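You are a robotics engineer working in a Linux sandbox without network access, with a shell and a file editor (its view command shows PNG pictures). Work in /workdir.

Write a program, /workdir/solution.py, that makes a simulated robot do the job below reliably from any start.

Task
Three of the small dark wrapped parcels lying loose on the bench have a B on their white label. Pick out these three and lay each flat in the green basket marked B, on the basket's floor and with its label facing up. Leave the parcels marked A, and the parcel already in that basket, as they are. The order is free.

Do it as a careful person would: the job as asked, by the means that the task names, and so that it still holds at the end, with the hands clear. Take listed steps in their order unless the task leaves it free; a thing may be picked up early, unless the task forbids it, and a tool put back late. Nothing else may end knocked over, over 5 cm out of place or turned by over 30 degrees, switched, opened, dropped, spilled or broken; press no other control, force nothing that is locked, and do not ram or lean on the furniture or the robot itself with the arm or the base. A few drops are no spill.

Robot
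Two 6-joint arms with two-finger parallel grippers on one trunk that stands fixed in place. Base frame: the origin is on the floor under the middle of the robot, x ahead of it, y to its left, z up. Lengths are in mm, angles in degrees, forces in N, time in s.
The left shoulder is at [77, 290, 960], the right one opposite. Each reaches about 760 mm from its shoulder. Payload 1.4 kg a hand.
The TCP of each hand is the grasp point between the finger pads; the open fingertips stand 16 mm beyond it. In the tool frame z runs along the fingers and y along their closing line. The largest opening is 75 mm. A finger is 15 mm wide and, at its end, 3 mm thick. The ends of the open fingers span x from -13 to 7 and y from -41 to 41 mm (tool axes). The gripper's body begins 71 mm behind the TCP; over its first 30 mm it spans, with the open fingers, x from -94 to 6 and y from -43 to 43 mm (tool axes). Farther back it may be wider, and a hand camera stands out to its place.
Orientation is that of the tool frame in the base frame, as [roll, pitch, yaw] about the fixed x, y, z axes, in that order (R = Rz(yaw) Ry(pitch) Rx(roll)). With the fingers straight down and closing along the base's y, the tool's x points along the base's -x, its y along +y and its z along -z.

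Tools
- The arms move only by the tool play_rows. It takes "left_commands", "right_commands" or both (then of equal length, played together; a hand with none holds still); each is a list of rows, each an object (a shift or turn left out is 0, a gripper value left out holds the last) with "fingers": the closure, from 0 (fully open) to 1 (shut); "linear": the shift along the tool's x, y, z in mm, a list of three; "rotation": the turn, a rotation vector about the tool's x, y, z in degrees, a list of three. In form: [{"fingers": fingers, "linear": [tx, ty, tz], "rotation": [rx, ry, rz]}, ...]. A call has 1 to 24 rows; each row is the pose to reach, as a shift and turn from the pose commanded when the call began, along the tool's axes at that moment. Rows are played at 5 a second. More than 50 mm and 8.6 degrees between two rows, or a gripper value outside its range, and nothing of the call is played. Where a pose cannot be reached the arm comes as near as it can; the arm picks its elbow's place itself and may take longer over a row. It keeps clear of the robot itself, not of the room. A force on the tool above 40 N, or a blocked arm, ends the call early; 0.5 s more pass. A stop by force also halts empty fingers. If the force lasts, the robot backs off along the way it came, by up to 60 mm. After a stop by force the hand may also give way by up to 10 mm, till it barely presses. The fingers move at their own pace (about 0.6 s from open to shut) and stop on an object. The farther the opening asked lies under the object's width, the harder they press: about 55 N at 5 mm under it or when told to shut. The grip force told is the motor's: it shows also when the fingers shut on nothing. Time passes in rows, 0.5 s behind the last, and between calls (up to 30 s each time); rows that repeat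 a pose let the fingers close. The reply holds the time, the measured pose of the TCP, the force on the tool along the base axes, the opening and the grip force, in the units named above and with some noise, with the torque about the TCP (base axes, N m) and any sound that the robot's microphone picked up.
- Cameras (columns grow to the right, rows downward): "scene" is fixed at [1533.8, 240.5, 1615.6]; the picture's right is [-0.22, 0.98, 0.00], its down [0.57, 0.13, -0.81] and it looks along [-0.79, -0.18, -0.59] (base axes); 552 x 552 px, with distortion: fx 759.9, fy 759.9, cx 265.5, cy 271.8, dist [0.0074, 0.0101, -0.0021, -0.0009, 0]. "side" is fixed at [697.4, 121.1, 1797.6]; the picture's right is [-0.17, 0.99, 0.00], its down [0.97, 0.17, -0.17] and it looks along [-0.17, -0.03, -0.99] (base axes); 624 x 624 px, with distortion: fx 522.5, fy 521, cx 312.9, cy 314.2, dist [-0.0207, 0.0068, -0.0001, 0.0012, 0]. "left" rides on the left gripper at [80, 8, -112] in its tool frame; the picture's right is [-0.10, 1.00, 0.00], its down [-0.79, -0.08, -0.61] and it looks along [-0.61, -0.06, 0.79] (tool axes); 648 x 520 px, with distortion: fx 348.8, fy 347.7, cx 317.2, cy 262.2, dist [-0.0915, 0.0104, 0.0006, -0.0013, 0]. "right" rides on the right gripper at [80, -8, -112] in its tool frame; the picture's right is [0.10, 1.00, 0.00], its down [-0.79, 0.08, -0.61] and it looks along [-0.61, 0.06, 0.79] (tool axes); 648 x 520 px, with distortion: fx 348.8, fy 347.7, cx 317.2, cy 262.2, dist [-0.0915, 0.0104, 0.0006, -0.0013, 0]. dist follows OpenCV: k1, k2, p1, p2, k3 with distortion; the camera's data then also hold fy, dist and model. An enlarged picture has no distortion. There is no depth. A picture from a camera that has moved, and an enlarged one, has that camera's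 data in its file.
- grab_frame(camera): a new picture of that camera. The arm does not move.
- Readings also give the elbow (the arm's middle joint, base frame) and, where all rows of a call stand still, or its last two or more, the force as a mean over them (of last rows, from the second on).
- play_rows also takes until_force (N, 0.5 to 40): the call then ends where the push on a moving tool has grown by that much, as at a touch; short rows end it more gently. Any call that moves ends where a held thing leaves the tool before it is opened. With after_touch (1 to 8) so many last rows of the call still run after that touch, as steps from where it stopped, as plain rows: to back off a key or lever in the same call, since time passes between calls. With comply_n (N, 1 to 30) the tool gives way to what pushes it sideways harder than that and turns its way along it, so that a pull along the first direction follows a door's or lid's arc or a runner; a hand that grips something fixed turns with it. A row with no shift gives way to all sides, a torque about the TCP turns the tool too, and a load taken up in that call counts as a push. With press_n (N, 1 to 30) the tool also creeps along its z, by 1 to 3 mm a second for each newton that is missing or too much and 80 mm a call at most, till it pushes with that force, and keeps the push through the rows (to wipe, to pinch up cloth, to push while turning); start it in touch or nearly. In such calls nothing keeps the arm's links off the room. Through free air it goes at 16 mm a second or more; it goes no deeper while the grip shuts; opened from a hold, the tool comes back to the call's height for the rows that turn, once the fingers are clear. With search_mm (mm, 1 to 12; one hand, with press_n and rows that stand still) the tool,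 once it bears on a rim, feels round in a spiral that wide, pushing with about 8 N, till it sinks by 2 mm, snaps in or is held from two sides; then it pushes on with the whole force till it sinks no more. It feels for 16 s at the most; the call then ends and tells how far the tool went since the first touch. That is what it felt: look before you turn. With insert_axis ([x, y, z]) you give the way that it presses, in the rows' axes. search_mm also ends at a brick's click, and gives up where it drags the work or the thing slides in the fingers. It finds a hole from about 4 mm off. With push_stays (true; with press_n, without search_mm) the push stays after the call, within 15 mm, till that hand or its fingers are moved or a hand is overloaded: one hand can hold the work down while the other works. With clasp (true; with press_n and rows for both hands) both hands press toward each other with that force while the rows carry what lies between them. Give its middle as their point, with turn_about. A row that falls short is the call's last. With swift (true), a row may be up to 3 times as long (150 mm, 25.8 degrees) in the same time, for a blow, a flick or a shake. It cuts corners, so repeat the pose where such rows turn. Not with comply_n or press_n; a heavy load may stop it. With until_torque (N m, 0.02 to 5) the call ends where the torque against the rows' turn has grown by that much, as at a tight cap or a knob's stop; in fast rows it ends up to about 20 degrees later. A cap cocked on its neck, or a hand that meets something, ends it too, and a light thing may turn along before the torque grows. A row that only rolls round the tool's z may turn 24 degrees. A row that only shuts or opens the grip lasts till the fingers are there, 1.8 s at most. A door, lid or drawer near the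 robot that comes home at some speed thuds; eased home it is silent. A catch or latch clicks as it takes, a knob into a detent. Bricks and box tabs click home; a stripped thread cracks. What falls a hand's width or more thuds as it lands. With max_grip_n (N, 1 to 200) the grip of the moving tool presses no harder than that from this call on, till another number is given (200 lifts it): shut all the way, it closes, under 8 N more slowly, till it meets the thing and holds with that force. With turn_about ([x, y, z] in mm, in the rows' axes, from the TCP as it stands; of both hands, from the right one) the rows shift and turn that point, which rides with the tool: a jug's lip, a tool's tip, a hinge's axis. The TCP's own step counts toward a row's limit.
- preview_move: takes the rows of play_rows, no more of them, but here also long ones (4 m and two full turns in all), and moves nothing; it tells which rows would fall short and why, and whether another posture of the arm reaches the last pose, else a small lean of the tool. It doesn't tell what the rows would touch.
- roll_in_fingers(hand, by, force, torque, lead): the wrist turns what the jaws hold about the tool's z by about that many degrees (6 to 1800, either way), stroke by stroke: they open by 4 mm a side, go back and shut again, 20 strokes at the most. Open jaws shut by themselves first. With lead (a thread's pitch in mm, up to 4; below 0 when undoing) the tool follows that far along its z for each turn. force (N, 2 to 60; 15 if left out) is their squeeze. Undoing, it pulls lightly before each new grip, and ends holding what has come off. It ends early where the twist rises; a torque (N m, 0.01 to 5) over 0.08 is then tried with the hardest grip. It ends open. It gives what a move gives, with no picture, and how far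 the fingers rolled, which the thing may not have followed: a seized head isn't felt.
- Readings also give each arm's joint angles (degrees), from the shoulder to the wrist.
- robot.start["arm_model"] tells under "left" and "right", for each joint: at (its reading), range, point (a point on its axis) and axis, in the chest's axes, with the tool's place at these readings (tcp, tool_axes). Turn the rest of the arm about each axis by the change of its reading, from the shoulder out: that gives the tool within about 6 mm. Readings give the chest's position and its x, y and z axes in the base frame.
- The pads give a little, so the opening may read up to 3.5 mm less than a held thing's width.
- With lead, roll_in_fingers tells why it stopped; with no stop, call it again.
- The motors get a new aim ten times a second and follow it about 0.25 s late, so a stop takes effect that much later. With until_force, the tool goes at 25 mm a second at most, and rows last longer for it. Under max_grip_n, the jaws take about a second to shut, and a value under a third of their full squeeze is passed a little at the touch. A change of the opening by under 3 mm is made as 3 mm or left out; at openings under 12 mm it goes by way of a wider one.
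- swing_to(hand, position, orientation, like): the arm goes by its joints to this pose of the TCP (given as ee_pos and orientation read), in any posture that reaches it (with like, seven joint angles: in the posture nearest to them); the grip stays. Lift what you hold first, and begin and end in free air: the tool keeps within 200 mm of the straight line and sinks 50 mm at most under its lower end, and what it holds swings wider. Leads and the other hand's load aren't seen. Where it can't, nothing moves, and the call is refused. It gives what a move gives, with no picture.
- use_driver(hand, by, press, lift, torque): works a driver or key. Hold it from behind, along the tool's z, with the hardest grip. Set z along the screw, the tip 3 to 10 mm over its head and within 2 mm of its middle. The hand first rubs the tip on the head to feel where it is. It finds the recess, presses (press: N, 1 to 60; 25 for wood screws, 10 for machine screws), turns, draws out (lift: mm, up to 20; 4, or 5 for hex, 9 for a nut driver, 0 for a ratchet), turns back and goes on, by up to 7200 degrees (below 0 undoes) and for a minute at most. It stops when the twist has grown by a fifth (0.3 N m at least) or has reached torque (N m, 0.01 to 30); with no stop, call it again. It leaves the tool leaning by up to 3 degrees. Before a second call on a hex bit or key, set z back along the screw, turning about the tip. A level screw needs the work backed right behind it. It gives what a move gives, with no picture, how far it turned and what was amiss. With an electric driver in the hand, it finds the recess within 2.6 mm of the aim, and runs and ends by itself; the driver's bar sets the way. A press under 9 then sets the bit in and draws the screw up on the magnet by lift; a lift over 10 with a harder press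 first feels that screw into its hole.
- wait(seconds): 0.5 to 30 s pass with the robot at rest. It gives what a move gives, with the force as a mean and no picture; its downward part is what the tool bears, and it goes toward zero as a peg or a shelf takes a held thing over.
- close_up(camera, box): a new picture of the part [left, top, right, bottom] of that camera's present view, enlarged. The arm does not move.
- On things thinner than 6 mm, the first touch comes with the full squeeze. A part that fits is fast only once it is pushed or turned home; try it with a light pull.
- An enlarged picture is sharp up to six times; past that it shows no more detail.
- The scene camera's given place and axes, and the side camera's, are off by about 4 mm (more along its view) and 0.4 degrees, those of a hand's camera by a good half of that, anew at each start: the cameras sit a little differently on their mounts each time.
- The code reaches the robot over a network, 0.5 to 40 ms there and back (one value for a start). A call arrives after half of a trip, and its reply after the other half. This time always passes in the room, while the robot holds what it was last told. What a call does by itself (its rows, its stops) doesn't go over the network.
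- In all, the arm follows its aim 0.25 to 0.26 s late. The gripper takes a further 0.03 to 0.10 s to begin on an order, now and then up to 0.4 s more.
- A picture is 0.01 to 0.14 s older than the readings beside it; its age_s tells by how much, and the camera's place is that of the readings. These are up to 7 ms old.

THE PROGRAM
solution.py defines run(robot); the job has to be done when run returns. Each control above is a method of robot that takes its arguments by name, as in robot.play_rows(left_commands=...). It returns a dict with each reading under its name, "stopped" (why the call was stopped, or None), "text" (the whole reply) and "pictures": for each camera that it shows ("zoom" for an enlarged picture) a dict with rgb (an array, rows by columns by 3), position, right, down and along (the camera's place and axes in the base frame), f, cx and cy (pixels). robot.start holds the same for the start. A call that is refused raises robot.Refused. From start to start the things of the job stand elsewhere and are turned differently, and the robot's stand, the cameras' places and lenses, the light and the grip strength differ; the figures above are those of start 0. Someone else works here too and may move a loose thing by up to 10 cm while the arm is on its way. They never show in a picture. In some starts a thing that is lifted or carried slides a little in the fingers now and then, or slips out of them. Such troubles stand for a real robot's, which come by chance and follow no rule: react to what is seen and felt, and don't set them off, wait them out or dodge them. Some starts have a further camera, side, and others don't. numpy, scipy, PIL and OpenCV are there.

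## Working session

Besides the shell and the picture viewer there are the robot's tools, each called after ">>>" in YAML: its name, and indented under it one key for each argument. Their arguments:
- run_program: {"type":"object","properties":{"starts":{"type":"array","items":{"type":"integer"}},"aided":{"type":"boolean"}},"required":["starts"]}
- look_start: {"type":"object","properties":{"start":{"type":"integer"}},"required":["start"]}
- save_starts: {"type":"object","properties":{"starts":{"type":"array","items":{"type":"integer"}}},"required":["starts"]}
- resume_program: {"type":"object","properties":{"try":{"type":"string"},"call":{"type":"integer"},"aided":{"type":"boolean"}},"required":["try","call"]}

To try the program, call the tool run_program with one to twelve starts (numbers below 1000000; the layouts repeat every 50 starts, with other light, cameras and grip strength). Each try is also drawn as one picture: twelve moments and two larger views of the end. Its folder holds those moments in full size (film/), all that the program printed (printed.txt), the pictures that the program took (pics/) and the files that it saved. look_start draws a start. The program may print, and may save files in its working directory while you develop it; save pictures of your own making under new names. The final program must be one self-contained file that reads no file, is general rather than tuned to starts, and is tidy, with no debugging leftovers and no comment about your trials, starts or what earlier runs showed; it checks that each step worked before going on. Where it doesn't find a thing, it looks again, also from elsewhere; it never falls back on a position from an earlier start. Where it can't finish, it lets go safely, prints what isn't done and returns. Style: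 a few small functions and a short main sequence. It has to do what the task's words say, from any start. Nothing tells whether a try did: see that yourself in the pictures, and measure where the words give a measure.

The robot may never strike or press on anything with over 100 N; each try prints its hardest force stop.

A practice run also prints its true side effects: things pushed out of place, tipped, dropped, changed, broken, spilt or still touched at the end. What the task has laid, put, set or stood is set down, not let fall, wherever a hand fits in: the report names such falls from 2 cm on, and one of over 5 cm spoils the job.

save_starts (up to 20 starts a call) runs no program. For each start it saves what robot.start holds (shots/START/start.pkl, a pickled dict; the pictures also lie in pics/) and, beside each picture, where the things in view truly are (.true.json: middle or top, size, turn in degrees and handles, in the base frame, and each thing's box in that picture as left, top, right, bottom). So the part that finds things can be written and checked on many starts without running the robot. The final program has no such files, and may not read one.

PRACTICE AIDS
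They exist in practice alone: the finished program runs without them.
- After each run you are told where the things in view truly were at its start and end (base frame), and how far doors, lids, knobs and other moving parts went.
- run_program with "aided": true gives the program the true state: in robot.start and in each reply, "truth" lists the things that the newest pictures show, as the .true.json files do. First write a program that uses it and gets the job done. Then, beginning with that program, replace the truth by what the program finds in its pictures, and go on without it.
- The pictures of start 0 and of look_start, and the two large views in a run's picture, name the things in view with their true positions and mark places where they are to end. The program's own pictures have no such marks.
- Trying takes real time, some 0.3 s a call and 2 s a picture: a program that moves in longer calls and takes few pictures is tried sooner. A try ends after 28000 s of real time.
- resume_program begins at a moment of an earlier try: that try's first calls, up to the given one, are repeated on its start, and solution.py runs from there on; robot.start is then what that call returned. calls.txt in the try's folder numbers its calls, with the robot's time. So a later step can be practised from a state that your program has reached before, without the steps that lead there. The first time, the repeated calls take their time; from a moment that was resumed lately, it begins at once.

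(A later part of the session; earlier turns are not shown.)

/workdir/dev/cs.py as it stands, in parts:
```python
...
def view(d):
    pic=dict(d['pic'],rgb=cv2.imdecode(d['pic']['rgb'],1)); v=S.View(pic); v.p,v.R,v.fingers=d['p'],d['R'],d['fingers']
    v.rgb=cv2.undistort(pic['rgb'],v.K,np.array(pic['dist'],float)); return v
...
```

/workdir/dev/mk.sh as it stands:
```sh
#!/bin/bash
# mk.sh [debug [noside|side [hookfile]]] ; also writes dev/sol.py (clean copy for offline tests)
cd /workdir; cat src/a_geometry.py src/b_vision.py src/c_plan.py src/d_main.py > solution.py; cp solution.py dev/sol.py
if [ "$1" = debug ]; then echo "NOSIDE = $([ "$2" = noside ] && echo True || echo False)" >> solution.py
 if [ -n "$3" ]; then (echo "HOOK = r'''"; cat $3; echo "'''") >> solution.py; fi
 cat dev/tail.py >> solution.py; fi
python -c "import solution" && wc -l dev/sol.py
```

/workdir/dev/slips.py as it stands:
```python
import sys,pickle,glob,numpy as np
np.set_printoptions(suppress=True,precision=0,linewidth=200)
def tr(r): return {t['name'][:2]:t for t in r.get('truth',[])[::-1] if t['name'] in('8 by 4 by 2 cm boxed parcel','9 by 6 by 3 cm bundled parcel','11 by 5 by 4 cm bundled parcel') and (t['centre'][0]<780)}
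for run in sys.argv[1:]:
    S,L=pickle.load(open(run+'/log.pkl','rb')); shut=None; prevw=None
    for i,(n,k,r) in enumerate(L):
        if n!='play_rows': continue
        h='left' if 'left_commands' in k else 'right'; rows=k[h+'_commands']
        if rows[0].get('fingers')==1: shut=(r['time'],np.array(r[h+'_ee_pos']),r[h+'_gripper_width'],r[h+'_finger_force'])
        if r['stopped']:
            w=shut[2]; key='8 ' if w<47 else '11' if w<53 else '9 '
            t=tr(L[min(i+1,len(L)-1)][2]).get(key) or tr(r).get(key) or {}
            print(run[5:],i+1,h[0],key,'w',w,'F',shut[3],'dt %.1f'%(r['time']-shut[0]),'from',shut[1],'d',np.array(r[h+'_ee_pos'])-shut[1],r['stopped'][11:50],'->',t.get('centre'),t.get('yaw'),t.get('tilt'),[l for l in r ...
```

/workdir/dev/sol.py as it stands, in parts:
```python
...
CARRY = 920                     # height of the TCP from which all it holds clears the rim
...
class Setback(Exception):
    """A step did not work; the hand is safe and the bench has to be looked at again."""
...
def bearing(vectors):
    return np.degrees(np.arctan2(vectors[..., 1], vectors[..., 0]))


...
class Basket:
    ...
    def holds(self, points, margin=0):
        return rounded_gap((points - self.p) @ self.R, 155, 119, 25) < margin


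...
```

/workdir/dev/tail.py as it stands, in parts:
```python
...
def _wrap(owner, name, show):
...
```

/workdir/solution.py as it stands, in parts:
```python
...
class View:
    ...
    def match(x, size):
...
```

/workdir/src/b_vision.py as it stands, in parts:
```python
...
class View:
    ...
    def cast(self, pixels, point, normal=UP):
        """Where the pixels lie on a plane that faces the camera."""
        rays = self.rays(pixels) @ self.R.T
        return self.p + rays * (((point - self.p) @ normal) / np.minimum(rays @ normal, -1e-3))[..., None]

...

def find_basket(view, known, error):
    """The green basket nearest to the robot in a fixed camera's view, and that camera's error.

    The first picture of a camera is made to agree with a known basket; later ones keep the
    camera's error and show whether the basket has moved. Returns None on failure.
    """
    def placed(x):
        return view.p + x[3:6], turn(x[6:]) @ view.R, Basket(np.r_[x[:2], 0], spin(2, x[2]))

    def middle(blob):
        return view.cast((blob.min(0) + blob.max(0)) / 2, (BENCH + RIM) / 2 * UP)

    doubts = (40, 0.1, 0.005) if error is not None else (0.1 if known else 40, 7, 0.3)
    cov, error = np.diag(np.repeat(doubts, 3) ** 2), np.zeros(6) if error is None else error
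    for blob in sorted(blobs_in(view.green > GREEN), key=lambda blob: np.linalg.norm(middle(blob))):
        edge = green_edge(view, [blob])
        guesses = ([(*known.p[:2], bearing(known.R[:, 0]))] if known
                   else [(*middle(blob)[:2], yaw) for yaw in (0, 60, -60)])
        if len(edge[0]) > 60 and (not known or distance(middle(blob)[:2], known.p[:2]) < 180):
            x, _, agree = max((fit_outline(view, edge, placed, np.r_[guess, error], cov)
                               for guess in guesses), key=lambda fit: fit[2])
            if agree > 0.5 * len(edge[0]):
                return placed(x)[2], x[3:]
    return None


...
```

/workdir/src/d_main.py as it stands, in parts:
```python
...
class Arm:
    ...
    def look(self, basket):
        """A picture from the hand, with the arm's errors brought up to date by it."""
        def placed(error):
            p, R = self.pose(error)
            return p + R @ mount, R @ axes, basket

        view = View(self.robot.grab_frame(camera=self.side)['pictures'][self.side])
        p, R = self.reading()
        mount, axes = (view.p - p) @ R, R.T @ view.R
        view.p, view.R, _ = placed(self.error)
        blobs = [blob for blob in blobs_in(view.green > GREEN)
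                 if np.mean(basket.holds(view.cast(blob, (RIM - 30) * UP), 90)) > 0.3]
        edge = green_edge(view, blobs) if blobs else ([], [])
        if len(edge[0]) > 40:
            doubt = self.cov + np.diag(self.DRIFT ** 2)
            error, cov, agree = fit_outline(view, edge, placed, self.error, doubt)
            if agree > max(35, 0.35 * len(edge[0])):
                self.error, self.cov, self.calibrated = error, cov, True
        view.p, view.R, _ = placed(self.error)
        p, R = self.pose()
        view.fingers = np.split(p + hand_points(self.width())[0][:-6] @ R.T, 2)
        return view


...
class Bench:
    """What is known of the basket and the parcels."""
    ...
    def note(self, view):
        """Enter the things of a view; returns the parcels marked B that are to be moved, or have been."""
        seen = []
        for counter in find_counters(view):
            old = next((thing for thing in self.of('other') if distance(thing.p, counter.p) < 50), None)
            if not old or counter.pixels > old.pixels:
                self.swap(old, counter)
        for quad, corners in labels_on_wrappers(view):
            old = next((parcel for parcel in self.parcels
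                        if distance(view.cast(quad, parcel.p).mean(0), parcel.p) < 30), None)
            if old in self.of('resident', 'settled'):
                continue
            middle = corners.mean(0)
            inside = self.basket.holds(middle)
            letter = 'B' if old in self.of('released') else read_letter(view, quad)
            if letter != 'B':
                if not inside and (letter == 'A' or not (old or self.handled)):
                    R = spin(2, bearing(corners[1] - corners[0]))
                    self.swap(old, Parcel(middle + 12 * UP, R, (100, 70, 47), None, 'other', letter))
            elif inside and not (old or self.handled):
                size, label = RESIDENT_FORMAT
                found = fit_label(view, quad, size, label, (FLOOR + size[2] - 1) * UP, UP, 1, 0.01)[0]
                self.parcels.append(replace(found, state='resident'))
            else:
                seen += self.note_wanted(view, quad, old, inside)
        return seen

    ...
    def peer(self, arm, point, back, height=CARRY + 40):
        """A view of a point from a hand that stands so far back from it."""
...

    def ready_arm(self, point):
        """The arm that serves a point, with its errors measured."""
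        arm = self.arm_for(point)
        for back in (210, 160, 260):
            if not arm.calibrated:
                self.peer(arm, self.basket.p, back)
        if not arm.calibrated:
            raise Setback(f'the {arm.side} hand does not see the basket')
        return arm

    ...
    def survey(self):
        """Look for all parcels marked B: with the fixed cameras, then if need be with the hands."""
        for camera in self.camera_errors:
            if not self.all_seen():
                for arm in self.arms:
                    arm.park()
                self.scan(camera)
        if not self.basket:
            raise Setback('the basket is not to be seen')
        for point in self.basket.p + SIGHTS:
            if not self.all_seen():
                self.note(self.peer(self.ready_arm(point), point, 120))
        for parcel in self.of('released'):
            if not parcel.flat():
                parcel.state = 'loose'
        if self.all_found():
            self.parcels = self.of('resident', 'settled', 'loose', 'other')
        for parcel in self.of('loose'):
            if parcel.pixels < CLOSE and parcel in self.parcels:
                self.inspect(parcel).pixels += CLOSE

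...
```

>>> run_program:
  starts: [172,173,201,202,203,206]
  aided: true

```text
start 172: the program ran to its end; ended at 96 s after 64 calls; force stops 0; side effects: none; picture: runs/024_start172/film.png
truly, at the start (base frame, mm): 8 by 4 by 2 cm boxed parcel middle [364.0, 210.0, 762.0], turned 141.0 degrees; basket middle [540.0, -20.0, 800.0], turned -90.0 degrees; 9 by 6 by 3 cm bundled parcel middle [623.0, 286.0, 767.0], turned -158.0 degrees; 11 by 5 by 4 cm bundled parcel middle [513.0, -213.0, 771.0], turned -161.0 degrees; 13 by 7 by 5 cm bundled parcel middle [625.0, 16.0, 778.0], turned -90.0 degrees
truly, at the end (base frame, mm): 8 by 4 by 2 cm boxed parcel middle [364.0, 210.0, 762.0], turned 141.0 degrees; basket middle [540.0, -20.0, 800.0], turned -90.0 degrees; 9 by 6 by 3 cm bundled parcel middle [623.0, 286.0, 767.0], turned -158.0 degrees; 11 by 5 by 4 cm bundled parcel middle [513.0, -213.0, 771.0], turned -161.0 degrees; parcel counter add key middle [699.0, 374.0, 781.0], slid to -0.0 (shut 0.0, open 2.0); parcel counter clear key middle [699.0, 414.0, 781.0], slid to -0.0 (shut 0.0, open 2.0); parcel counter middle [715.0, 390.0, 765.0], turned -90.0 degrees; label printer print key middle [702.0, 550.0, 833.0], slid to -0.0 (shut 0.0, open 2.0); label printer lid middle [817.0, 590.0, 841.0], turned to -0.0 degrees (shut 0.0, open 105.0); label printer middle [767.0, 590.0, 791.0], turned -90.0 degrees; label printer power key middle [702.0, 630.0, 833.0], slid to -0.0 (shut 0.0, open 2.0); unsealed soft mailer middle [470.0, 568.0, 765.0], turned -90.0 degrees; parcel scale tare button middle [964.0, 215.0, 769.0], slid to -0.0 (shut 0.0, open 2.0); parcel scale middle [1050.0, 270.0, 759.0], turned -90.0 degrees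; 13 by 7 by 5 cm bundled parcel middle [625.0, 16.0, 778.0], turned -90.0 degrees; 13 by 6 by 4 cm bundled parcel middle [626.0, -441.0, 772.0], turned -62.0 degrees
truly, parts that move: parcel counter add key slides from 0 (shut) to 2 (open) mm: -0 at the start, -0 to -0 on the way, -0 at the end; parcel counter clear key slides from 0 (shut) to 2 (open) mm: -0 at the start, -0 to -0 on the way, -0 at the end; label printer print key slides from 0 (shut) to 2 (open) mm: -0 at the start, -0 to -0 on the way, -0 at the end; label printer power key slides from 0 (shut) to 2 (open) mm: -0 at the start, -0 to -0 on the way, -0 at the end; label printer lid turns from 0 (shut) to 105 (open) degrees: -0 at the start, -0 to -0 on the way, -0 at the end; bag sealer arm turns from -22 (shut) to 0 (open) degrees: -22 at the start, -22 to -22 on the way, -22 at the end; top pedestal drawer slides from 0 (shut) to 455 (open) mm: 0 at the start, 0 to 0 on the way, 0 at the end; parcel scale tare button slides from 0 (shut) to 2 (open) mm: -0 at the start, -0 to -0 on the way, -0 at the end
[('A', 168.0, -582.0), ('A', 96.0, -436.0), ('A', 248.0, -228.0), ('A', 176.0, -366.0), ('A', 177.0, -291.0), ('A', -74.0, 574.0), (None, 174.0, 413.0)]

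start 173: the program ran to its end; ended at 101 s after 65 calls; force stops 0; side effects: none; picture: runs/024_start173/film.png
truly, at the start (base frame, mm): 8 by 4 by 2 cm boxed parcel middle [489.0, 286.0, 762.0], turned -121.0 degrees; basket middle [640.0, -70.0, 800.0], turned -90.0 degrees; 9 by 6 by 3 cm bundled parcel middle [624.0, 255.0, 767.0], turned -156.0 degrees; 11 by 5 by 4 cm bundled parcel middle [594.0, -319.0, 771.0], turned 102.0 degrees; unsealed soft mailer middle [570.0, 518.0, 765.0], turned -90.0 degrees
truly, at the end (base frame, mm): 8 by 4 by 2 cm boxed parcel middle [489.0, 286.0, 762.0], turned -121.0 degrees; basket middle [640.0, -70.0, 800.0], turned -90.0 degrees; 9 by 6 by 3 cm bundled parcel middle [624.0, 255.0, 767.0], turned -156.0 degrees; 11 by 5 by 4 cm bundled parcel middle [594.0, -319.0, 771.0], turned 102.0 degrees; parcel counter add key middle [799.0, 324.0, 781.0], slid to -0.0 (shut 0.0, open 2.0); parcel counter clear key middle [799.0, 364.0, 781.0], slid to -0.0 (shut 0.0, open 2.0); parcel counter middle [815.0, 340.0, 765.0], turned -90.0 degrees; label printer print key middle [802.0, 500.0, 833.0], slid to -0.0 (shut 0.0, open 2.0); unsealed soft mailer middle [570.0, 518.0, 765.0], turned -90.0 degrees; label printer power key middle [802.0, 580.0, 833.0], slid to -0.0 (shut 0.0, open 2.0); label printer middle [867.0, 540.0, 791.0], turned -90.0 degrees; label printer lid middle [917.0, 540.0, 841.0], turned to -0.0 degrees (shut 0.0, open 105.0); 13 by 7 by 5 cm bundled parcel middle [725.0, -34.0, 778.0], turned -90.0 degrees; parcel scale tare button middle [1064.0, 165.0, 769.0], slid to -0.0 (shut 0.0, open 2.0); top pedestal drawer middle [693.0, 500.0, 503.0], slid to 0.0 (shut 0.0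, open 455.0)
truly, parts that move: parcel counter add key slides from 0 (shut) to 2 (open) mm: -0 at the start, -0 to -0 on the way, -0 at the end; parcel counter clear key slides from 0 (shut) to 2 (open) mm: -0 at the start, -0 to -0 on the way, -0 at the end; label printer print key slides from 0 (shut) to 2 (open) mm: -0 at the start, -0 to -0 on the way, -0 at the end; label printer power key slides from 0 (shut) to 2 (open) mm: -0 at the start, -0 to -0 on the way, -0 at the end; label printer lid turns from 0 (shut) to 105 (open) degrees: -0 at the start, -0 to -0 on the way, -0 at the end; bag sealer arm turns from -22 (shut) to 0 (open) degrees: -22 at the start, -22 to -22 on the way, -22 at the end; top pedestal drawer slides from 0 (shut) to 455 (open) mm: 0 at the start, 0 to 0 on the way, 0 at the end; parcel scale tare button slides from 0 (shut) to 2 (open) mm: -0 at the start, -0 to -0 on the way, -0 at the end
[('A', 177.0, -583.0), ('A', 243.0, -224.0), ('A', 171.0, -576.0), ('A', 242.0, -224.0), ('A', 199.0, -290.0), ('A', 189.0, -366.0), ('A', 103.0, -428.0), ('A', -80.0, 574.0), (None, 198.0, 418.0)]

start 201: the program ran to its end; ended at 97 s after 64 calls; force stops 0; side effects: none; picture: runs/024_start201/film.png
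truly, at the start (base frame, mm): 8 by 4 by 2 cm boxed parcel middle [407.0, 265.0, 762.0], turned -14.0 degrees; basket middle [590.0, -20.0, 800.0], turned -90.0 degrees; 9 by 6 by 3 cm bundled parcel middle [539.0, 249.0, 767.0], turned -24.0 degrees; 11 by 5 by 4 cm bundled parcel middle [561.0, -227.0, 771.0], turned 53.0 degrees
truly, at the end (base frame, mm): 8 by 4 by 2 cm boxed parcel middle [407.0, 265.0, 762.0], turned -14.0 degrees; basket middle [590.0, -20.0, 800.0], turned -90.0 degrees; 9 by 6 by 3 cm bundled parcel middle [539.0, 249.0, 767.0], turned -24.0 degrees; 11 by 5 by 4 cm bundled parcel middle [561.0, -227.0, 771.0], turned 53.0 degrees; parcel counter add key middle [749.0, 374.0, 781.0], slid to -0.0 (shut 0.0, open 2.0); parcel counter clear key middle [749.0, 414.0, 781.0], slid to -0.0 (shut 0.0, open 2.0); parcel counter middle [765.0, 390.0, 765.0], turned -90.0 degrees; label printer print key middle [752.0, 550.0, 833.0], slid to -0.0 (shut 0.0, open 2.0); label printer lid middle [867.0, 590.0, 841.0], turned to -0.0 degrees (shut 0.0, open 105.0); label printer middle [817.0, 590.0, 791.0], turned -90.0 degrees; unsealed soft mailer middle [520.0, 568.0, 765.0], turned -90.0 degrees; parcel scale tare button middle [1014.0, 215.0, 769.0], slid to -0.0 (shut 0.0, open 2.0); 13 by 7 by 5 cm bundled parcel middle [675.0, 16.0, 778.0], turned -90.0 degrees; parcel scale middle [1100.0, 270.0, 759.0], turned -90.0 degrees
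truly, parts that move: parcel counter add key slides from 0 (shut) to 2 (open) mm: -0 at the start, -0 to -0 on the way, -0 at the end; parcel counter clear key slides from 0 (shut) to 2 (open) mm: -0 at the start, -0 to -0 on the way, -0 at the end; label printer print key slides from 0 (shut) to 2 (open) mm: -0 at the start, -0 to -0 on the way, -0 at the end; label printer power key slides from 0 (shut) to 2 (open) mm: -0 at the start, -0 to -0 on the way, -0 at the end; label printer lid turns from 0 (shut) to 105 (open) degrees: -0 at the start, -0 to -0 on the way, -0 at the end; bag sealer arm turns from -22 (shut) to 0 (open) degrees: -22 at the start, -22 to -22 on the way, -22 at the end; parcel scale tare button slides from 0 (shut) to 2 (open) mm: -0 at the start, -0 to -0 on the way, -0 at the end
[('A', 243.0, -212.0), ('A', 149.0, -316.0), ('A', 166.0, -575.0), ('A', 93.0, -435.0), ('A', 177.0, -361.0), ('A', 239.0, -223.0), ('A', -74.0, 573.0), (None, 187.0, 413.0)]

start 202: the program ran to its end; ended at 89 s after 61 calls; force stops 0; side effects: none; picture: runs/024_start202/film.png
truly, at the start (base frame, mm): 8 by 4 by 2 cm boxed parcel middle [444.0, 211.0, 762.0], turned -153.0 degrees; basket middle [540.0, -20.0, 800.0], turned -90.0 degrees; 9 by 6 by 3 cm bundled parcel middle [505.0, 330.0, 767.0], turned 114.0 degrees; 11 by 5 by 4 cm bundled parcel middle [452.0, -324.0, 771.0], turned 155.0 degrees; unsealed soft mailer middle [470.0, 568.0, 765.0], turned -90.0 degrees; 13 by 7 by 5 cm bundled parcel middle [625.0, 16.0, 778.0], turned -90.0 degrees
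truly, at the end (base frame, mm): 8 by 4 by 2 cm boxed parcel middle [444.0, 211.0, 762.0], turned -153.0 degrees; basket middle [540.0, -20.0, 800.0], turned -90.0 degrees; 9 by 6 by 3 cm bundled parcel middle [505.0, 330.0, 767.0], turned 114.0 degrees; 11 by 5 by 4 cm bundled parcel middle [452.0, -324.0, 771.0], turned 155.0 degrees; parcel counter add key middle [699.0, 374.0, 781.0], slid to -0.0 (shut 0.0, open 2.0); parcel counter clear key middle [699.0, 414.0, 781.0], slid to -0.0 (shut 0.0, open 2.0); parcel counter middle [715.0, 390.0, 765.0], turned -90.0 degrees; label printer print key middle [702.0, 550.0, 833.0], slid to -0.0 (shut 0.0, open 2.0); label printer lid middle [817.0, 590.0, 841.0], turned to -0.0 degrees (shut 0.0, open 105.0); label printer middle [767.0, 590.0, 791.0], turned -90.0 degrees; label printer power key middle [702.0, 630.0, 833.0], slid to -0.0 (shut 0.0, open 2.0); unsealed soft mailer middle [470.0, 568.0, 765.0], turned -90.0 degrees; parcel scale tare button middle [964.0, 215.0, 769.0], slid to -0.0 (shut 0.0, open 2.0); parcel scale middle [1050.0, 270.0, 759.0], turned -90.0 degrees; 13 by 7 by 5 cm bundled parcel middle [625.0, 16.0, 778.0], turned -90.0 degrees; 13 by 6 by 4 cm bundled parcel middle [626.0, -441.0, 772.0], turned -62.0 degrees
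truly, parts that move: parcel counter add key slides from 0 (shut) to 2 (open) mm: -0 at the start, -0 to -0 on the way, -0 at the end; parcel counter clear key slides from 0 (shut) to 2 (open) mm: -0 at the start, -0 to -0 on the way, -0 at the end; label printer print key slides from 0 (shut) to 2 (open) mm: -0 at the start, -0 to -0 on the way, -0 at the end; label printer power key slides from 0 (shut) to 2 (open) mm: -0 at the start, -0 to -0 on the way, -0 at the end; label printer lid turns from 0 (shut) to 105 (open) degrees: -0 at the start, -0 to -0 on the way, -0 at the end; bag sealer arm turns from -22 (shut) to 0 (open) degrees: -22 at the start, -22 to -22 on the way, -22 at the end; top pedestal drawer slides from 0 (shut) to 455 (open) mm: 0 at the start, 0 to 0 on the way, 0 at the end; parcel scale tare button slides from 0 (shut) to 2 (open) mm: -0 at the start, -0 to -0 on the way, -0 at the end
[('A', 168.0, -580.0), ('A', 166.0, -361.0), ('A', 90.0, -433.0), ('A', 241.0, -229.0), ('A', 168.0, -290.0), ('A', -75.0, 575.0), (None, 175.0, 412.0)]

start 203: the program ran to its end; ended at 104 s after 65 calls; force stops 0; side effects: none; picture: runs/024_start203/film.png
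truly, at the start (base frame, mm): 8 by 4 by 2 cm boxed parcel middle [498.0, 396.0, 762.0], turned 91.0 degrees; basket middle [640.0, 30.0, 800.0], turned -90.0 degrees; 9 by 6 by 3 cm bundled parcel middle [695.0, 233.0, 767.0], turned 84.0 degrees; 11 by 5 by 4 cm bundled parcel middle [537.0, -229.0, 771.0], turned -115.0 degrees; unsealed soft mailer middle [570.0, 618.0, 765.0], turned -90.0 degrees
truly, at the end (base frame, mm): 8 by 4 by 2 cm boxed parcel middle [498.0, 396.0, 762.0], turned 91.0 degrees; basket middle [640.0, 30.0, 800.0], turned -90.0 degrees; 9 by 6 by 3 cm bundled parcel middle [695.0, 233.0, 767.0], turned 84.0 degrees; 11 by 5 by 4 cm bundled parcel middle [537.0, -229.0, 771.0], turned -115.0 degrees; parcel counter add key middle [799.0, 424.0, 781.0], slid to -0.0 (shut 0.0, open 2.0); parcel counter clear key middle [799.0, 464.0, 781.0], slid to -0.0 (shut 0.0, open 2.0); parcel counter middle [815.0, 440.0, 765.0], turned -90.0 degrees; label printer print key middle [802.0, 600.0, 833.0], slid to -0.0 (shut 0.0, open 2.0); unsealed soft mailer middle [570.0, 618.0, 765.0], turned -90.0 degrees; label printer power key middle [802.0, 680.0, 833.0], slid to -0.0 (shut 0.0, open 2.0); label printer middle [867.0, 640.0, 791.0], turned -90.0 degrees; label printer lid middle [917.0, 640.0, 841.0], turned to -0.0 degrees (shut 0.0, open 105.0); 13 by 7 by 5 cm bundled parcel middle [725.0, 66.0, 778.0], turned -90.0 degrees; parcel scale tare button middle [1064.0, 265.0, 769.0], slid to -0.0 (shut 0.0, open 2.0)
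truly, parts that move: parcel counter add key slides from 0 (shut) to 2 (open) mm: -0 at the start, -0 to -0 on the way, -0 at the end; parcel counter clear key slides from 0 (shut) to 2 (open) mm: -0 at the start, -0 to -0 on the way, -0 at the end; label printer print key slides from 0 (shut) to 2 (open) mm: -0 at the start, -0 to -0 on the way, -0 at the end; label printer power key slides from 0 (shut) to 2 (open) mm: -0 at the start, -0 to -0 on the way, -0 at the end; label printer lid turns from 0 (shut) to 105 (open) degrees: -0 at the start, -0 to -0 on the way, -0 at the end; bag sealer arm turns from -22 (shut) to 0 (open) degrees: -22 at the start, -22 to -22 on the way, -22 at the end; parcel scale tare button slides from 0 (shut) to 2 (open) mm: -0 at the start, -0 to -0 on the way, -0 at the end
[(None, 232.0, -225.0), ('A', 138.0, -330.0), ('A', 174.0, -585.0), ('A', 228.0, -274.0), ('A', 209.0, -364.0), ('A', 97.0, -436.0), ('A', 193.0, -369.0), ('A', 185.0, -352.0), ('A', -74.0, 576.0), (None, 205.0, 413.0)]

start 206: the program ran to its end; ended at 98 s after 64 calls; force stops 0; side effects: none; picture: runs/024_start206/film.png
truly, at the start (base frame, mm): 8 by 4 by 2 cm boxed parcel middle [378.0, 280.0, 762.0], turned 73.0 degrees; basket middle [540.0, 30.0, 800.0], turned -90.0 degrees; 9 by 6 by 3 cm bundled parcel middle [575.0, 377.0, 767.0], turned -150.0 degrees; 11 by 5 by 4 cm bundled parcel middle [445.0, -267.0, 771.0], turned 25.0 degrees; 13 by 7 by 5 cm bundled parcel middle [625.0, 66.0, 778.0], turned -90.0 degrees; unsealed soft mailer middle [470.0, 618.0, 765.0], turned -90.0 degrees
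truly, at the end (base frame, mm): 8 by 4 by 2 cm boxed parcel middle [378.0, 280.0, 762.0], turned 73.0 degrees; basket middle [540.0, 30.0, 800.0], turned -90.0 degrees; 9 by 6 by 3 cm bundled parcel middle [575.0, 377.0, 767.0], turned -150.0 degrees; 11 by 5 by 4 cm bundled parcel middle [445.0, -267.0, 771.0], turned 25.0 degrees; parcel counter add key middle [699.0, 424.0, 781.0], slid to -0.0 (shut 0.0, open 2.0); parcel counter clear key middle [699.0, 464.0, 781.0], slid to -0.0 (shut 0.0, open 2.0); parcel counter middle [715.0, 440.0, 765.0], turned -90.0 degrees; label printer print key middle [702.0, 600.0, 833.0], slid to -0.0 (shut 0.0, open 2.0); label printer lid middle [817.0, 640.0, 841.0], turned to -0.0 degrees (shut 0.0, open 105.0); label printer middle [767.0, 640.0, 791.0], turned -90.0 degrees; unsealed soft mailer middle [470.0, 618.0, 765.0], turned -90.0 degrees; parcel scale tare button middle [964.0, 265.0, 769.0], slid to -0.0 (shut 0.0, open 2.0); parcel scale middle [1050.0, 320.0, 759.0], turned -90.0 degrees; 13 by 7 by 5 cm bundled parcel middle [625.0, 66.0, 778.0], turned -90.0 degrees; 13 by 6 by 4 cm bundled parcel middle [626.0, -391.0, 772.0], turned -62.0 degrees
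truly, parts that move: parcel counter add key slides from 0 (shut) to 2 (open) mm: -0 at the start, -0 to -0 on the way, -0 at the end; parcel counter clear key slides from 0 (shut) to 2 (open) mm: -0 at the start, -0 to -0 on the way, -0 at the end; label printer print key slides from 0 (shut) to 2 (open) mm: -0 at the start, -0 to -0 on the way, -0 at the end; label printer power key slides from 0 (shut) to 2 (open) mm: -0 at the start, -0 to -0 on the way, -0 at the end; label printer lid turns from 0 (shut) to 105 (open) degrees: -0 at the start, -0 to -0 on the way, -0 at the end; bag sealer arm turns from -22 (shut) to 0 (open) degrees: -22 at the start, -22 to -22 on the way, -22 at the end; top pedestal drawer slides from 0 (shut) to 455 (open) mm: 0 at the start, 0 to 0 on the way, 0 at the end; parcel scale tare button slides from 0 (shut) to 2 (open) mm: -0 at the start, -0 to -0 on the way, -0 at the end
[('A', 133.0, -319.0), ('A', 164.0, -577.0), ('A', 241.0, -228.0), ('A', 169.0, -287.0), ('A', 98.0, -431.0), ('A', 187.0, -354.0), ('A', 194.0, -354.0), ('A', -73.0, 576.0), (None, 182.0, 413.0)]
```

View /workdir/start0/pics/000_side.png

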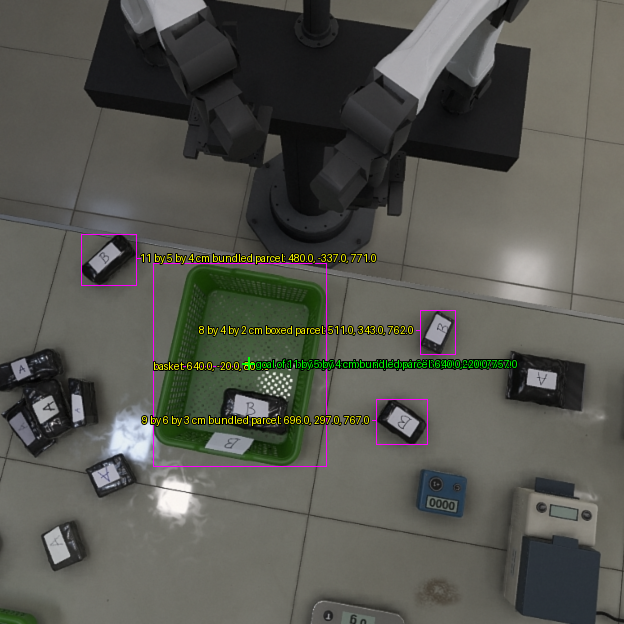

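```bash
cd /workdir; cd dev; python slips.py 2>&1 | cut -c1-170 | tail -40
```

```text
(no output)
```

```bash
cd /workdir && head -8 runs/020_start112/calls.txt; python - <<'E'
import glob,re
n=0;miss=[]
for f in sorted(glob.glob('runs/0*/log.txt')):
    if f<'runs/009' or f.startswith('runs/024'): continue
    L=[l for l in open(f) if re.match(r' *\d+ +\d+ (note|look) ',l)]
    if not L: continue
    n+=1; c=int(L[0].split()[0])
    if c!=4: miss.append((f[5:-8],c))
print(n,miss)
E
grep -l "NOSIDE = True" runs/*/solution.py | cut -d/ -f2 | tr '\n' ' '
```

```text
1 2.7 s play_rows
2 6.0 s play_rows
3 6.0 s grab_frame
4 6.3 s close_up
5 6.5 s close_up
6 6.8 s close_up
7 10.6 s play_rows
8 10.6 s grab_frame
108 [('009_start10', 3), ('009_start11', 3), ('009_start12', 3), ('009_start4', 3), ('009_start9', 3), ('010_start14', 3), ('011_start14', 3), ('012_start16', 3), ('012_start18', 3), ('013_start16', 3), ('014_start14', 3), ('014_start16', 3), ('014_start18', 3), ('014_start19', 3), ('014_start20', 3), ('014_start21', 3), ('014_start24', 3), ('015_start52', 3), ('015_start54', 3), ('015_start61', 3), ('015_start66', 3), ('016_start50', 3), ('016_start57', 3), ('016_start58', 3), ('016_start59', 3), ('016_start60', 3), ('018_start60', 3), ('019_start102', 3), ('019_start103', 3), ('019_start107', 3), ('019_start108', 3), ('019_start109', 3), ('019_start110', 3), ('020_start113', 3), ('020_start116', 3), ('020_start117', 3), ('020_start118', 3), ('021_start151', 3), ('021_start153', 3), ('021_start154', 3), ('021_start157', 3), ('021_start160', 3), ('022_start157', 3), ('022_start160', 3), ('022_start161', 3), ('022_start162', 3), ('022_start163', 3), ('022_start165', 3), ('022_start168', 3), ('023_start170', 3), ('023_start171', 3), ('023_start173', 3), ('023_start174',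 3), ('023_start176', 3), ('023_start177', 3)]
015_start13 015_start22 015_start25 015_start26 015_start27 015_start28 015_start29 015_start5 015_start52 015_start54 015_start61 015_start66 024_start172 024_start173 024_start201 024_start202 024_start203 024_start206 
```

```bash
cd /workdir && python - <<'E'
def sub(f,a,b):
    s=open(f).read(); assert s.count(a)==1,(f,a,s.count(a)); open(f,'w').write(s.replace(a,b))
sub('src/d_main.py',"if not old or counter.pixels > old.pixels:","if not old or counter.pixels > min(old.pixels, 4000):")
sub('src/b_vision.py','''def find_basket(view, known, error):
    """The green basket nearest to the robot in a fixed camera's view, and that camera's error.
''','''def find_basket(view, known=None, error=None, turn_doubt=0.3):
    """The green basket nearest to the robot in a camera's view, and that camera's error.
''')
sub('src/b_vision.py',"(0.1 if known else 40, 7, 0.3)","(0.1 if known else 40, 7, turn_doubt)")
sub('src/d_main.py',"if np.mean(basket.holds(view.cast(blob","if basket and np.mean(basket.holds(view.cast(blob")
sub('src/d_main.py','''    def ready_arm(self, point):''','''    def seek_basket(self):
        """Look for the basket with the hands."""
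        for ahead, arm in product((600, 450, 750), self.arms):
            if found := find_basket(self.peer(arm, np.array([ahead, 0, 0]), 230, CARRY + 80), turn_doubt=3):
                return found[0]
        raise Setback('the basket is not to be seen')

    def ready_arm(self, point):''')
sub('src/d_main.py','''        if not self.basket:
            raise Setback('the basket is not to be seen')
        for point in''','''        self.basket = self.basket or self.seek_basket()
        for point in''')
E
cat > dev/h7.py <<'E'
# test harness: no fixed cameras at all
_bi = Bench.__init__
def _init(self, robot):
    _bi(self, robot); self.camera_errors = {}
Bench.__init__ = _init
_wrap(Bench, 'seek_basket', lambda a, r: f'{r.p} {bearing(r.R[:,0]):.1f}')
ROUNDS = 8
E
dev/mk.sh debug side dev/h7.py
```

```text
1278 dev/sol.py
```

>>> run_program:
  starts: [204,205,207,212]
  aided: true

```text
start 204: the program ran to its end; ended at 212 s after 115 calls; force stops 0; side effects: none; picture: runs/025_start204/film.png
truly, at the start (base frame, mm): 8 by 4 by 2 cm boxed parcel middle [454.0, 366.0, 762.0], turned 95.0 degrees; basket middle [640.0, 30.0, 800.0], turned -90.0 degrees; 9 by 6 by 3 cm bundled parcel middle [596.0, 258.0, 767.0], turned -154.0 degrees; 11 by 5 by 4 cm bundled parcel middle [487.0, -190.0, 771.0], turned 76.0 degrees; unsealed soft mailer middle [570.0, 618.0, 765.0], turned -90.0 degrees
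truly, at the end (base frame, mm): 8 by 4 by 2 cm boxed parcel middle [545.0, 69.0, 765.0], turned 2.0 degrees; basket middle [641.0, 29.0, 800.0], turned -90.0 degrees; 9 by 6 by 3 cm bundled parcel middle [632.0, 69.0, 770.0], turned 92.0 degrees; 11 by 5 by 4 cm bundled parcel middle [564.0, -13.0, 775.0], turned 1.0 degrees; unsealed soft mailer middle [570.0, 618.0, 765.0], turned -90.0 degrees
truly, parts that move: parcel counter add key slides from 0 (shut) to 2 (open) mm: -0 at the start, -0 to -0 on the way, -0 at the end; parcel counter clear key slides from 0 (shut) to 2 (open) mm: -0 at the start, -0 to -0 on the way, -0 at the end; label printer print key slides from 0 (shut) to 2 (open) mm: -0 at the start, -0 to -0 on the way, -0 at the end; label printer power key slides from 0 (shut) to 2 (open) mm: -0 at the start, -0 to -0 on the way, -0 at the end
All parcels marked B lie flat and label up in the basket.

start 205: the program ran to its end; ended at 225 s after 134 calls; force stops 0; side effects: none; picture: runs/025_start205/film.png
truly, at the start (base frame, mm): 8 by 4 by 2 cm boxed parcel middle [368.0, 265.0, 762.0], turned 82.0 degrees; basket middle [540.0, -70.0, 800.0], turned -90.0 degrees; 9 by 6 by 3 cm bundled parcel middle [652.0, 173.0, 767.0], turned -15.0 degrees; 11 by 5 by 4 cm bundled parcel middle [490.0, -362.0, 771.0], turned 45.0 degrees; 13 by 7 by 5 cm bundled parcel middle [625.0, -34.0, 778.0], turned -90.0 degrees
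truly, at the end (base frame, mm): 8 by 4 by 2 cm boxed parcel middle [463.0, -21.0, 765.0], turned -85.0 degrees; basket middle [540.0, -70.0, 800.0], turned -90.0 degrees; 9 by 6 by 3 cm bundled parcel middle [463.0, -126.0, 770.0], turned 2.0 degrees; 11 by 5 by 4 cm bundled parcel middle [540.0, -103.0, 775.0], turned 95.0 degrees; unsealed soft mailer middle [470.0, 518.0, 765.0], turned -90.0 degrees; 13 by 6 by 4 cm bundled parcel middle [626.0, -491.0, 772.0], turned -62.0 degrees
truly, parts that move: parcel counter add key slides from 0 (shut) to 2 (open) mm: -0 at the start, -0 to -0 on the way, -0 at the end; parcel counter clear key slides from 0 (shut) to 2 (open) mm: -0 at the start, -0 to -0 on the way, -0 at the end; label printer print key slides from 0 (shut) to 2 (open) mm: -0 at the start, -0 to -0 on the way, -0 at the end; parcel scale tare button slides from 0 (shut) to 2 (open) mm: -0 at the start, -0 to -0 on the way, -0 at the end; label printer power key slides from 0 (shut) to 2 (open) mm: -0 at the start, -0 to -0 on the way, -0 at the end; label printer lid turns from 0 (shut) to 105 (open) degrees: -0 at the start, -0 to -0 on the way, -0 at the end
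Trying again: the parcel is not under the hand.
Trying again: a parcel is not where it was.
All parcels marked B lie flat and label up in the basket.

start 207: the program ran to its end; ended at 282 s after 150 calls; force stops 0; side effects: none; picture: runs/025_start207/film.png
truly, at the start (base frame, mm): 8 by 4 by 2 cm boxed parcel middle [509.0, 103.0, 762.0], turned -5.0 degrees; basket middle [640.0, -70.0, 800.0], turned -90.0 degrees; 9 by 6 by 3 cm bundled parcel middle [610.0, 132.0, 767.0], turned 58.0 degrees; 11 by 5 by 4 cm bundled parcel middle [461.0, -353.0, 771.0], turned -57.0 degrees; unsealed soft mailer middle [570.0, 518.0, 765.0], turned -90.0 degrees
truly, at the end (base frame, mm): 8 by 4 by 2 cm boxed parcel middle [559.0, -31.0, 765.0], turned -7.0 degrees; basket middle [640.0, -70.0, 800.0], turned -90.0 degrees; 9 by 6 by 3 cm bundled parcel middle [549.0, -124.0, 770.0], turned -9.0 degrees; 11 by 5 by 4 cm bundled parcel middle [633.0, -115.0, 775.0], turned 92.0 degrees; unsealed soft mailer middle [570.0, 518.0, 765.0], turned -90.0 degrees
truly, parts that move: parcel counter add key slides from 0 (shut) to 2 (open) mm: -0 at the start, -0 to -0 on the way, -0 at the end; parcel counter clear key slides from 0 (shut) to 2 (open) mm: -0 at the start, -0 to -0 on the way, -0 at the end; label printer print key slides from 0 (shut) to 2 (open) mm: -0 at the start, -0 to -0 on the way, -0 at the end; label printer power key slides from 0 (shut) to 2 (open) mm: -0 at the start, -0 to -0 on the way, -0 at the end
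All parcels marked B lie flat and label up in the basket.

start 212: the program ran to its end; ended at 668 s after 370 calls; force stops 0; side effects: none; picture: runs/025_start212/film.png
truly, at the start (base frame, mm): 8 by 4 by 2 cm boxed parcel middle [447.0, 296.0, 762.0], turned 70.0 degrees; basket middle [540.0, 30.0, 800.0], turned -90.0 degrees; 9 by 6 by 3 cm bundled parcel middle [508.0, 395.0, 767.0], turned -4.0 degrees; 11 by 5 by 4 cm bundled parcel middle [349.0, -238.0, 771.0], turned 75.0 degrees; 13 by 7 by 5 cm bundled parcel middle [625.0, 66.0, 778.0], turned -90.0 degrees
truly, at the end (base frame, mm): 8 by 4 by 2 cm boxed parcel middle [528.0, 72.0, 765.0], turned -94.0 degrees; basket middle [540.0, 30.0, 800.0], turned -90.0 degrees; 9 by 6 by 3 cm bundled parcel middle [455.0, 82.0, 770.0], turned -91.0 degrees; 11 by 5 by 4 cm bundled parcel middle [471.0, -14.0, 775.0], turned -5.0 degrees; unsealed soft mailer middle [470.0, 618.0, 765.0], turned -90.0 degrees; 13 by 6 by 4 cm bundled parcel middle [626.0, -391.0, 772.0], turned -62.0 degrees
truly, parts that move: parcel counter add key slides from 0 (shut) to 2 (open) mm: -0 at the start, -0 to -0 on the way, -0 at the end; parcel counter clear key slides from 0 (shut) to 2 (open) mm: -0 at the start, -0 to -0 on the way, -0 at the end; label printer print key slides from 0 (shut) to 2 (open) mm: -0 at the start, -0 to -0 on the way, -0 at the end; label printer power key slides from 0 (shut) to 2 (open) mm: -0 at the start, -0 to -0 on the way, -0 at the end; label printer lid turns from 0 (shut) to 105 (open) degrees: -0 at the start, -0 to -0 on the way, -0 at the end; parcel scale tare button slides from 0 (shut) to 2 (open) mm: -0 at the start, -0 to -0 on the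 way, -0 at the end
Trying again: the parcel is not under the hand.
Trying again: a parcel is not where it was.
Trying again: the parcel does not get all the way down.
All parcels marked B lie flat and label up in the basket.
```

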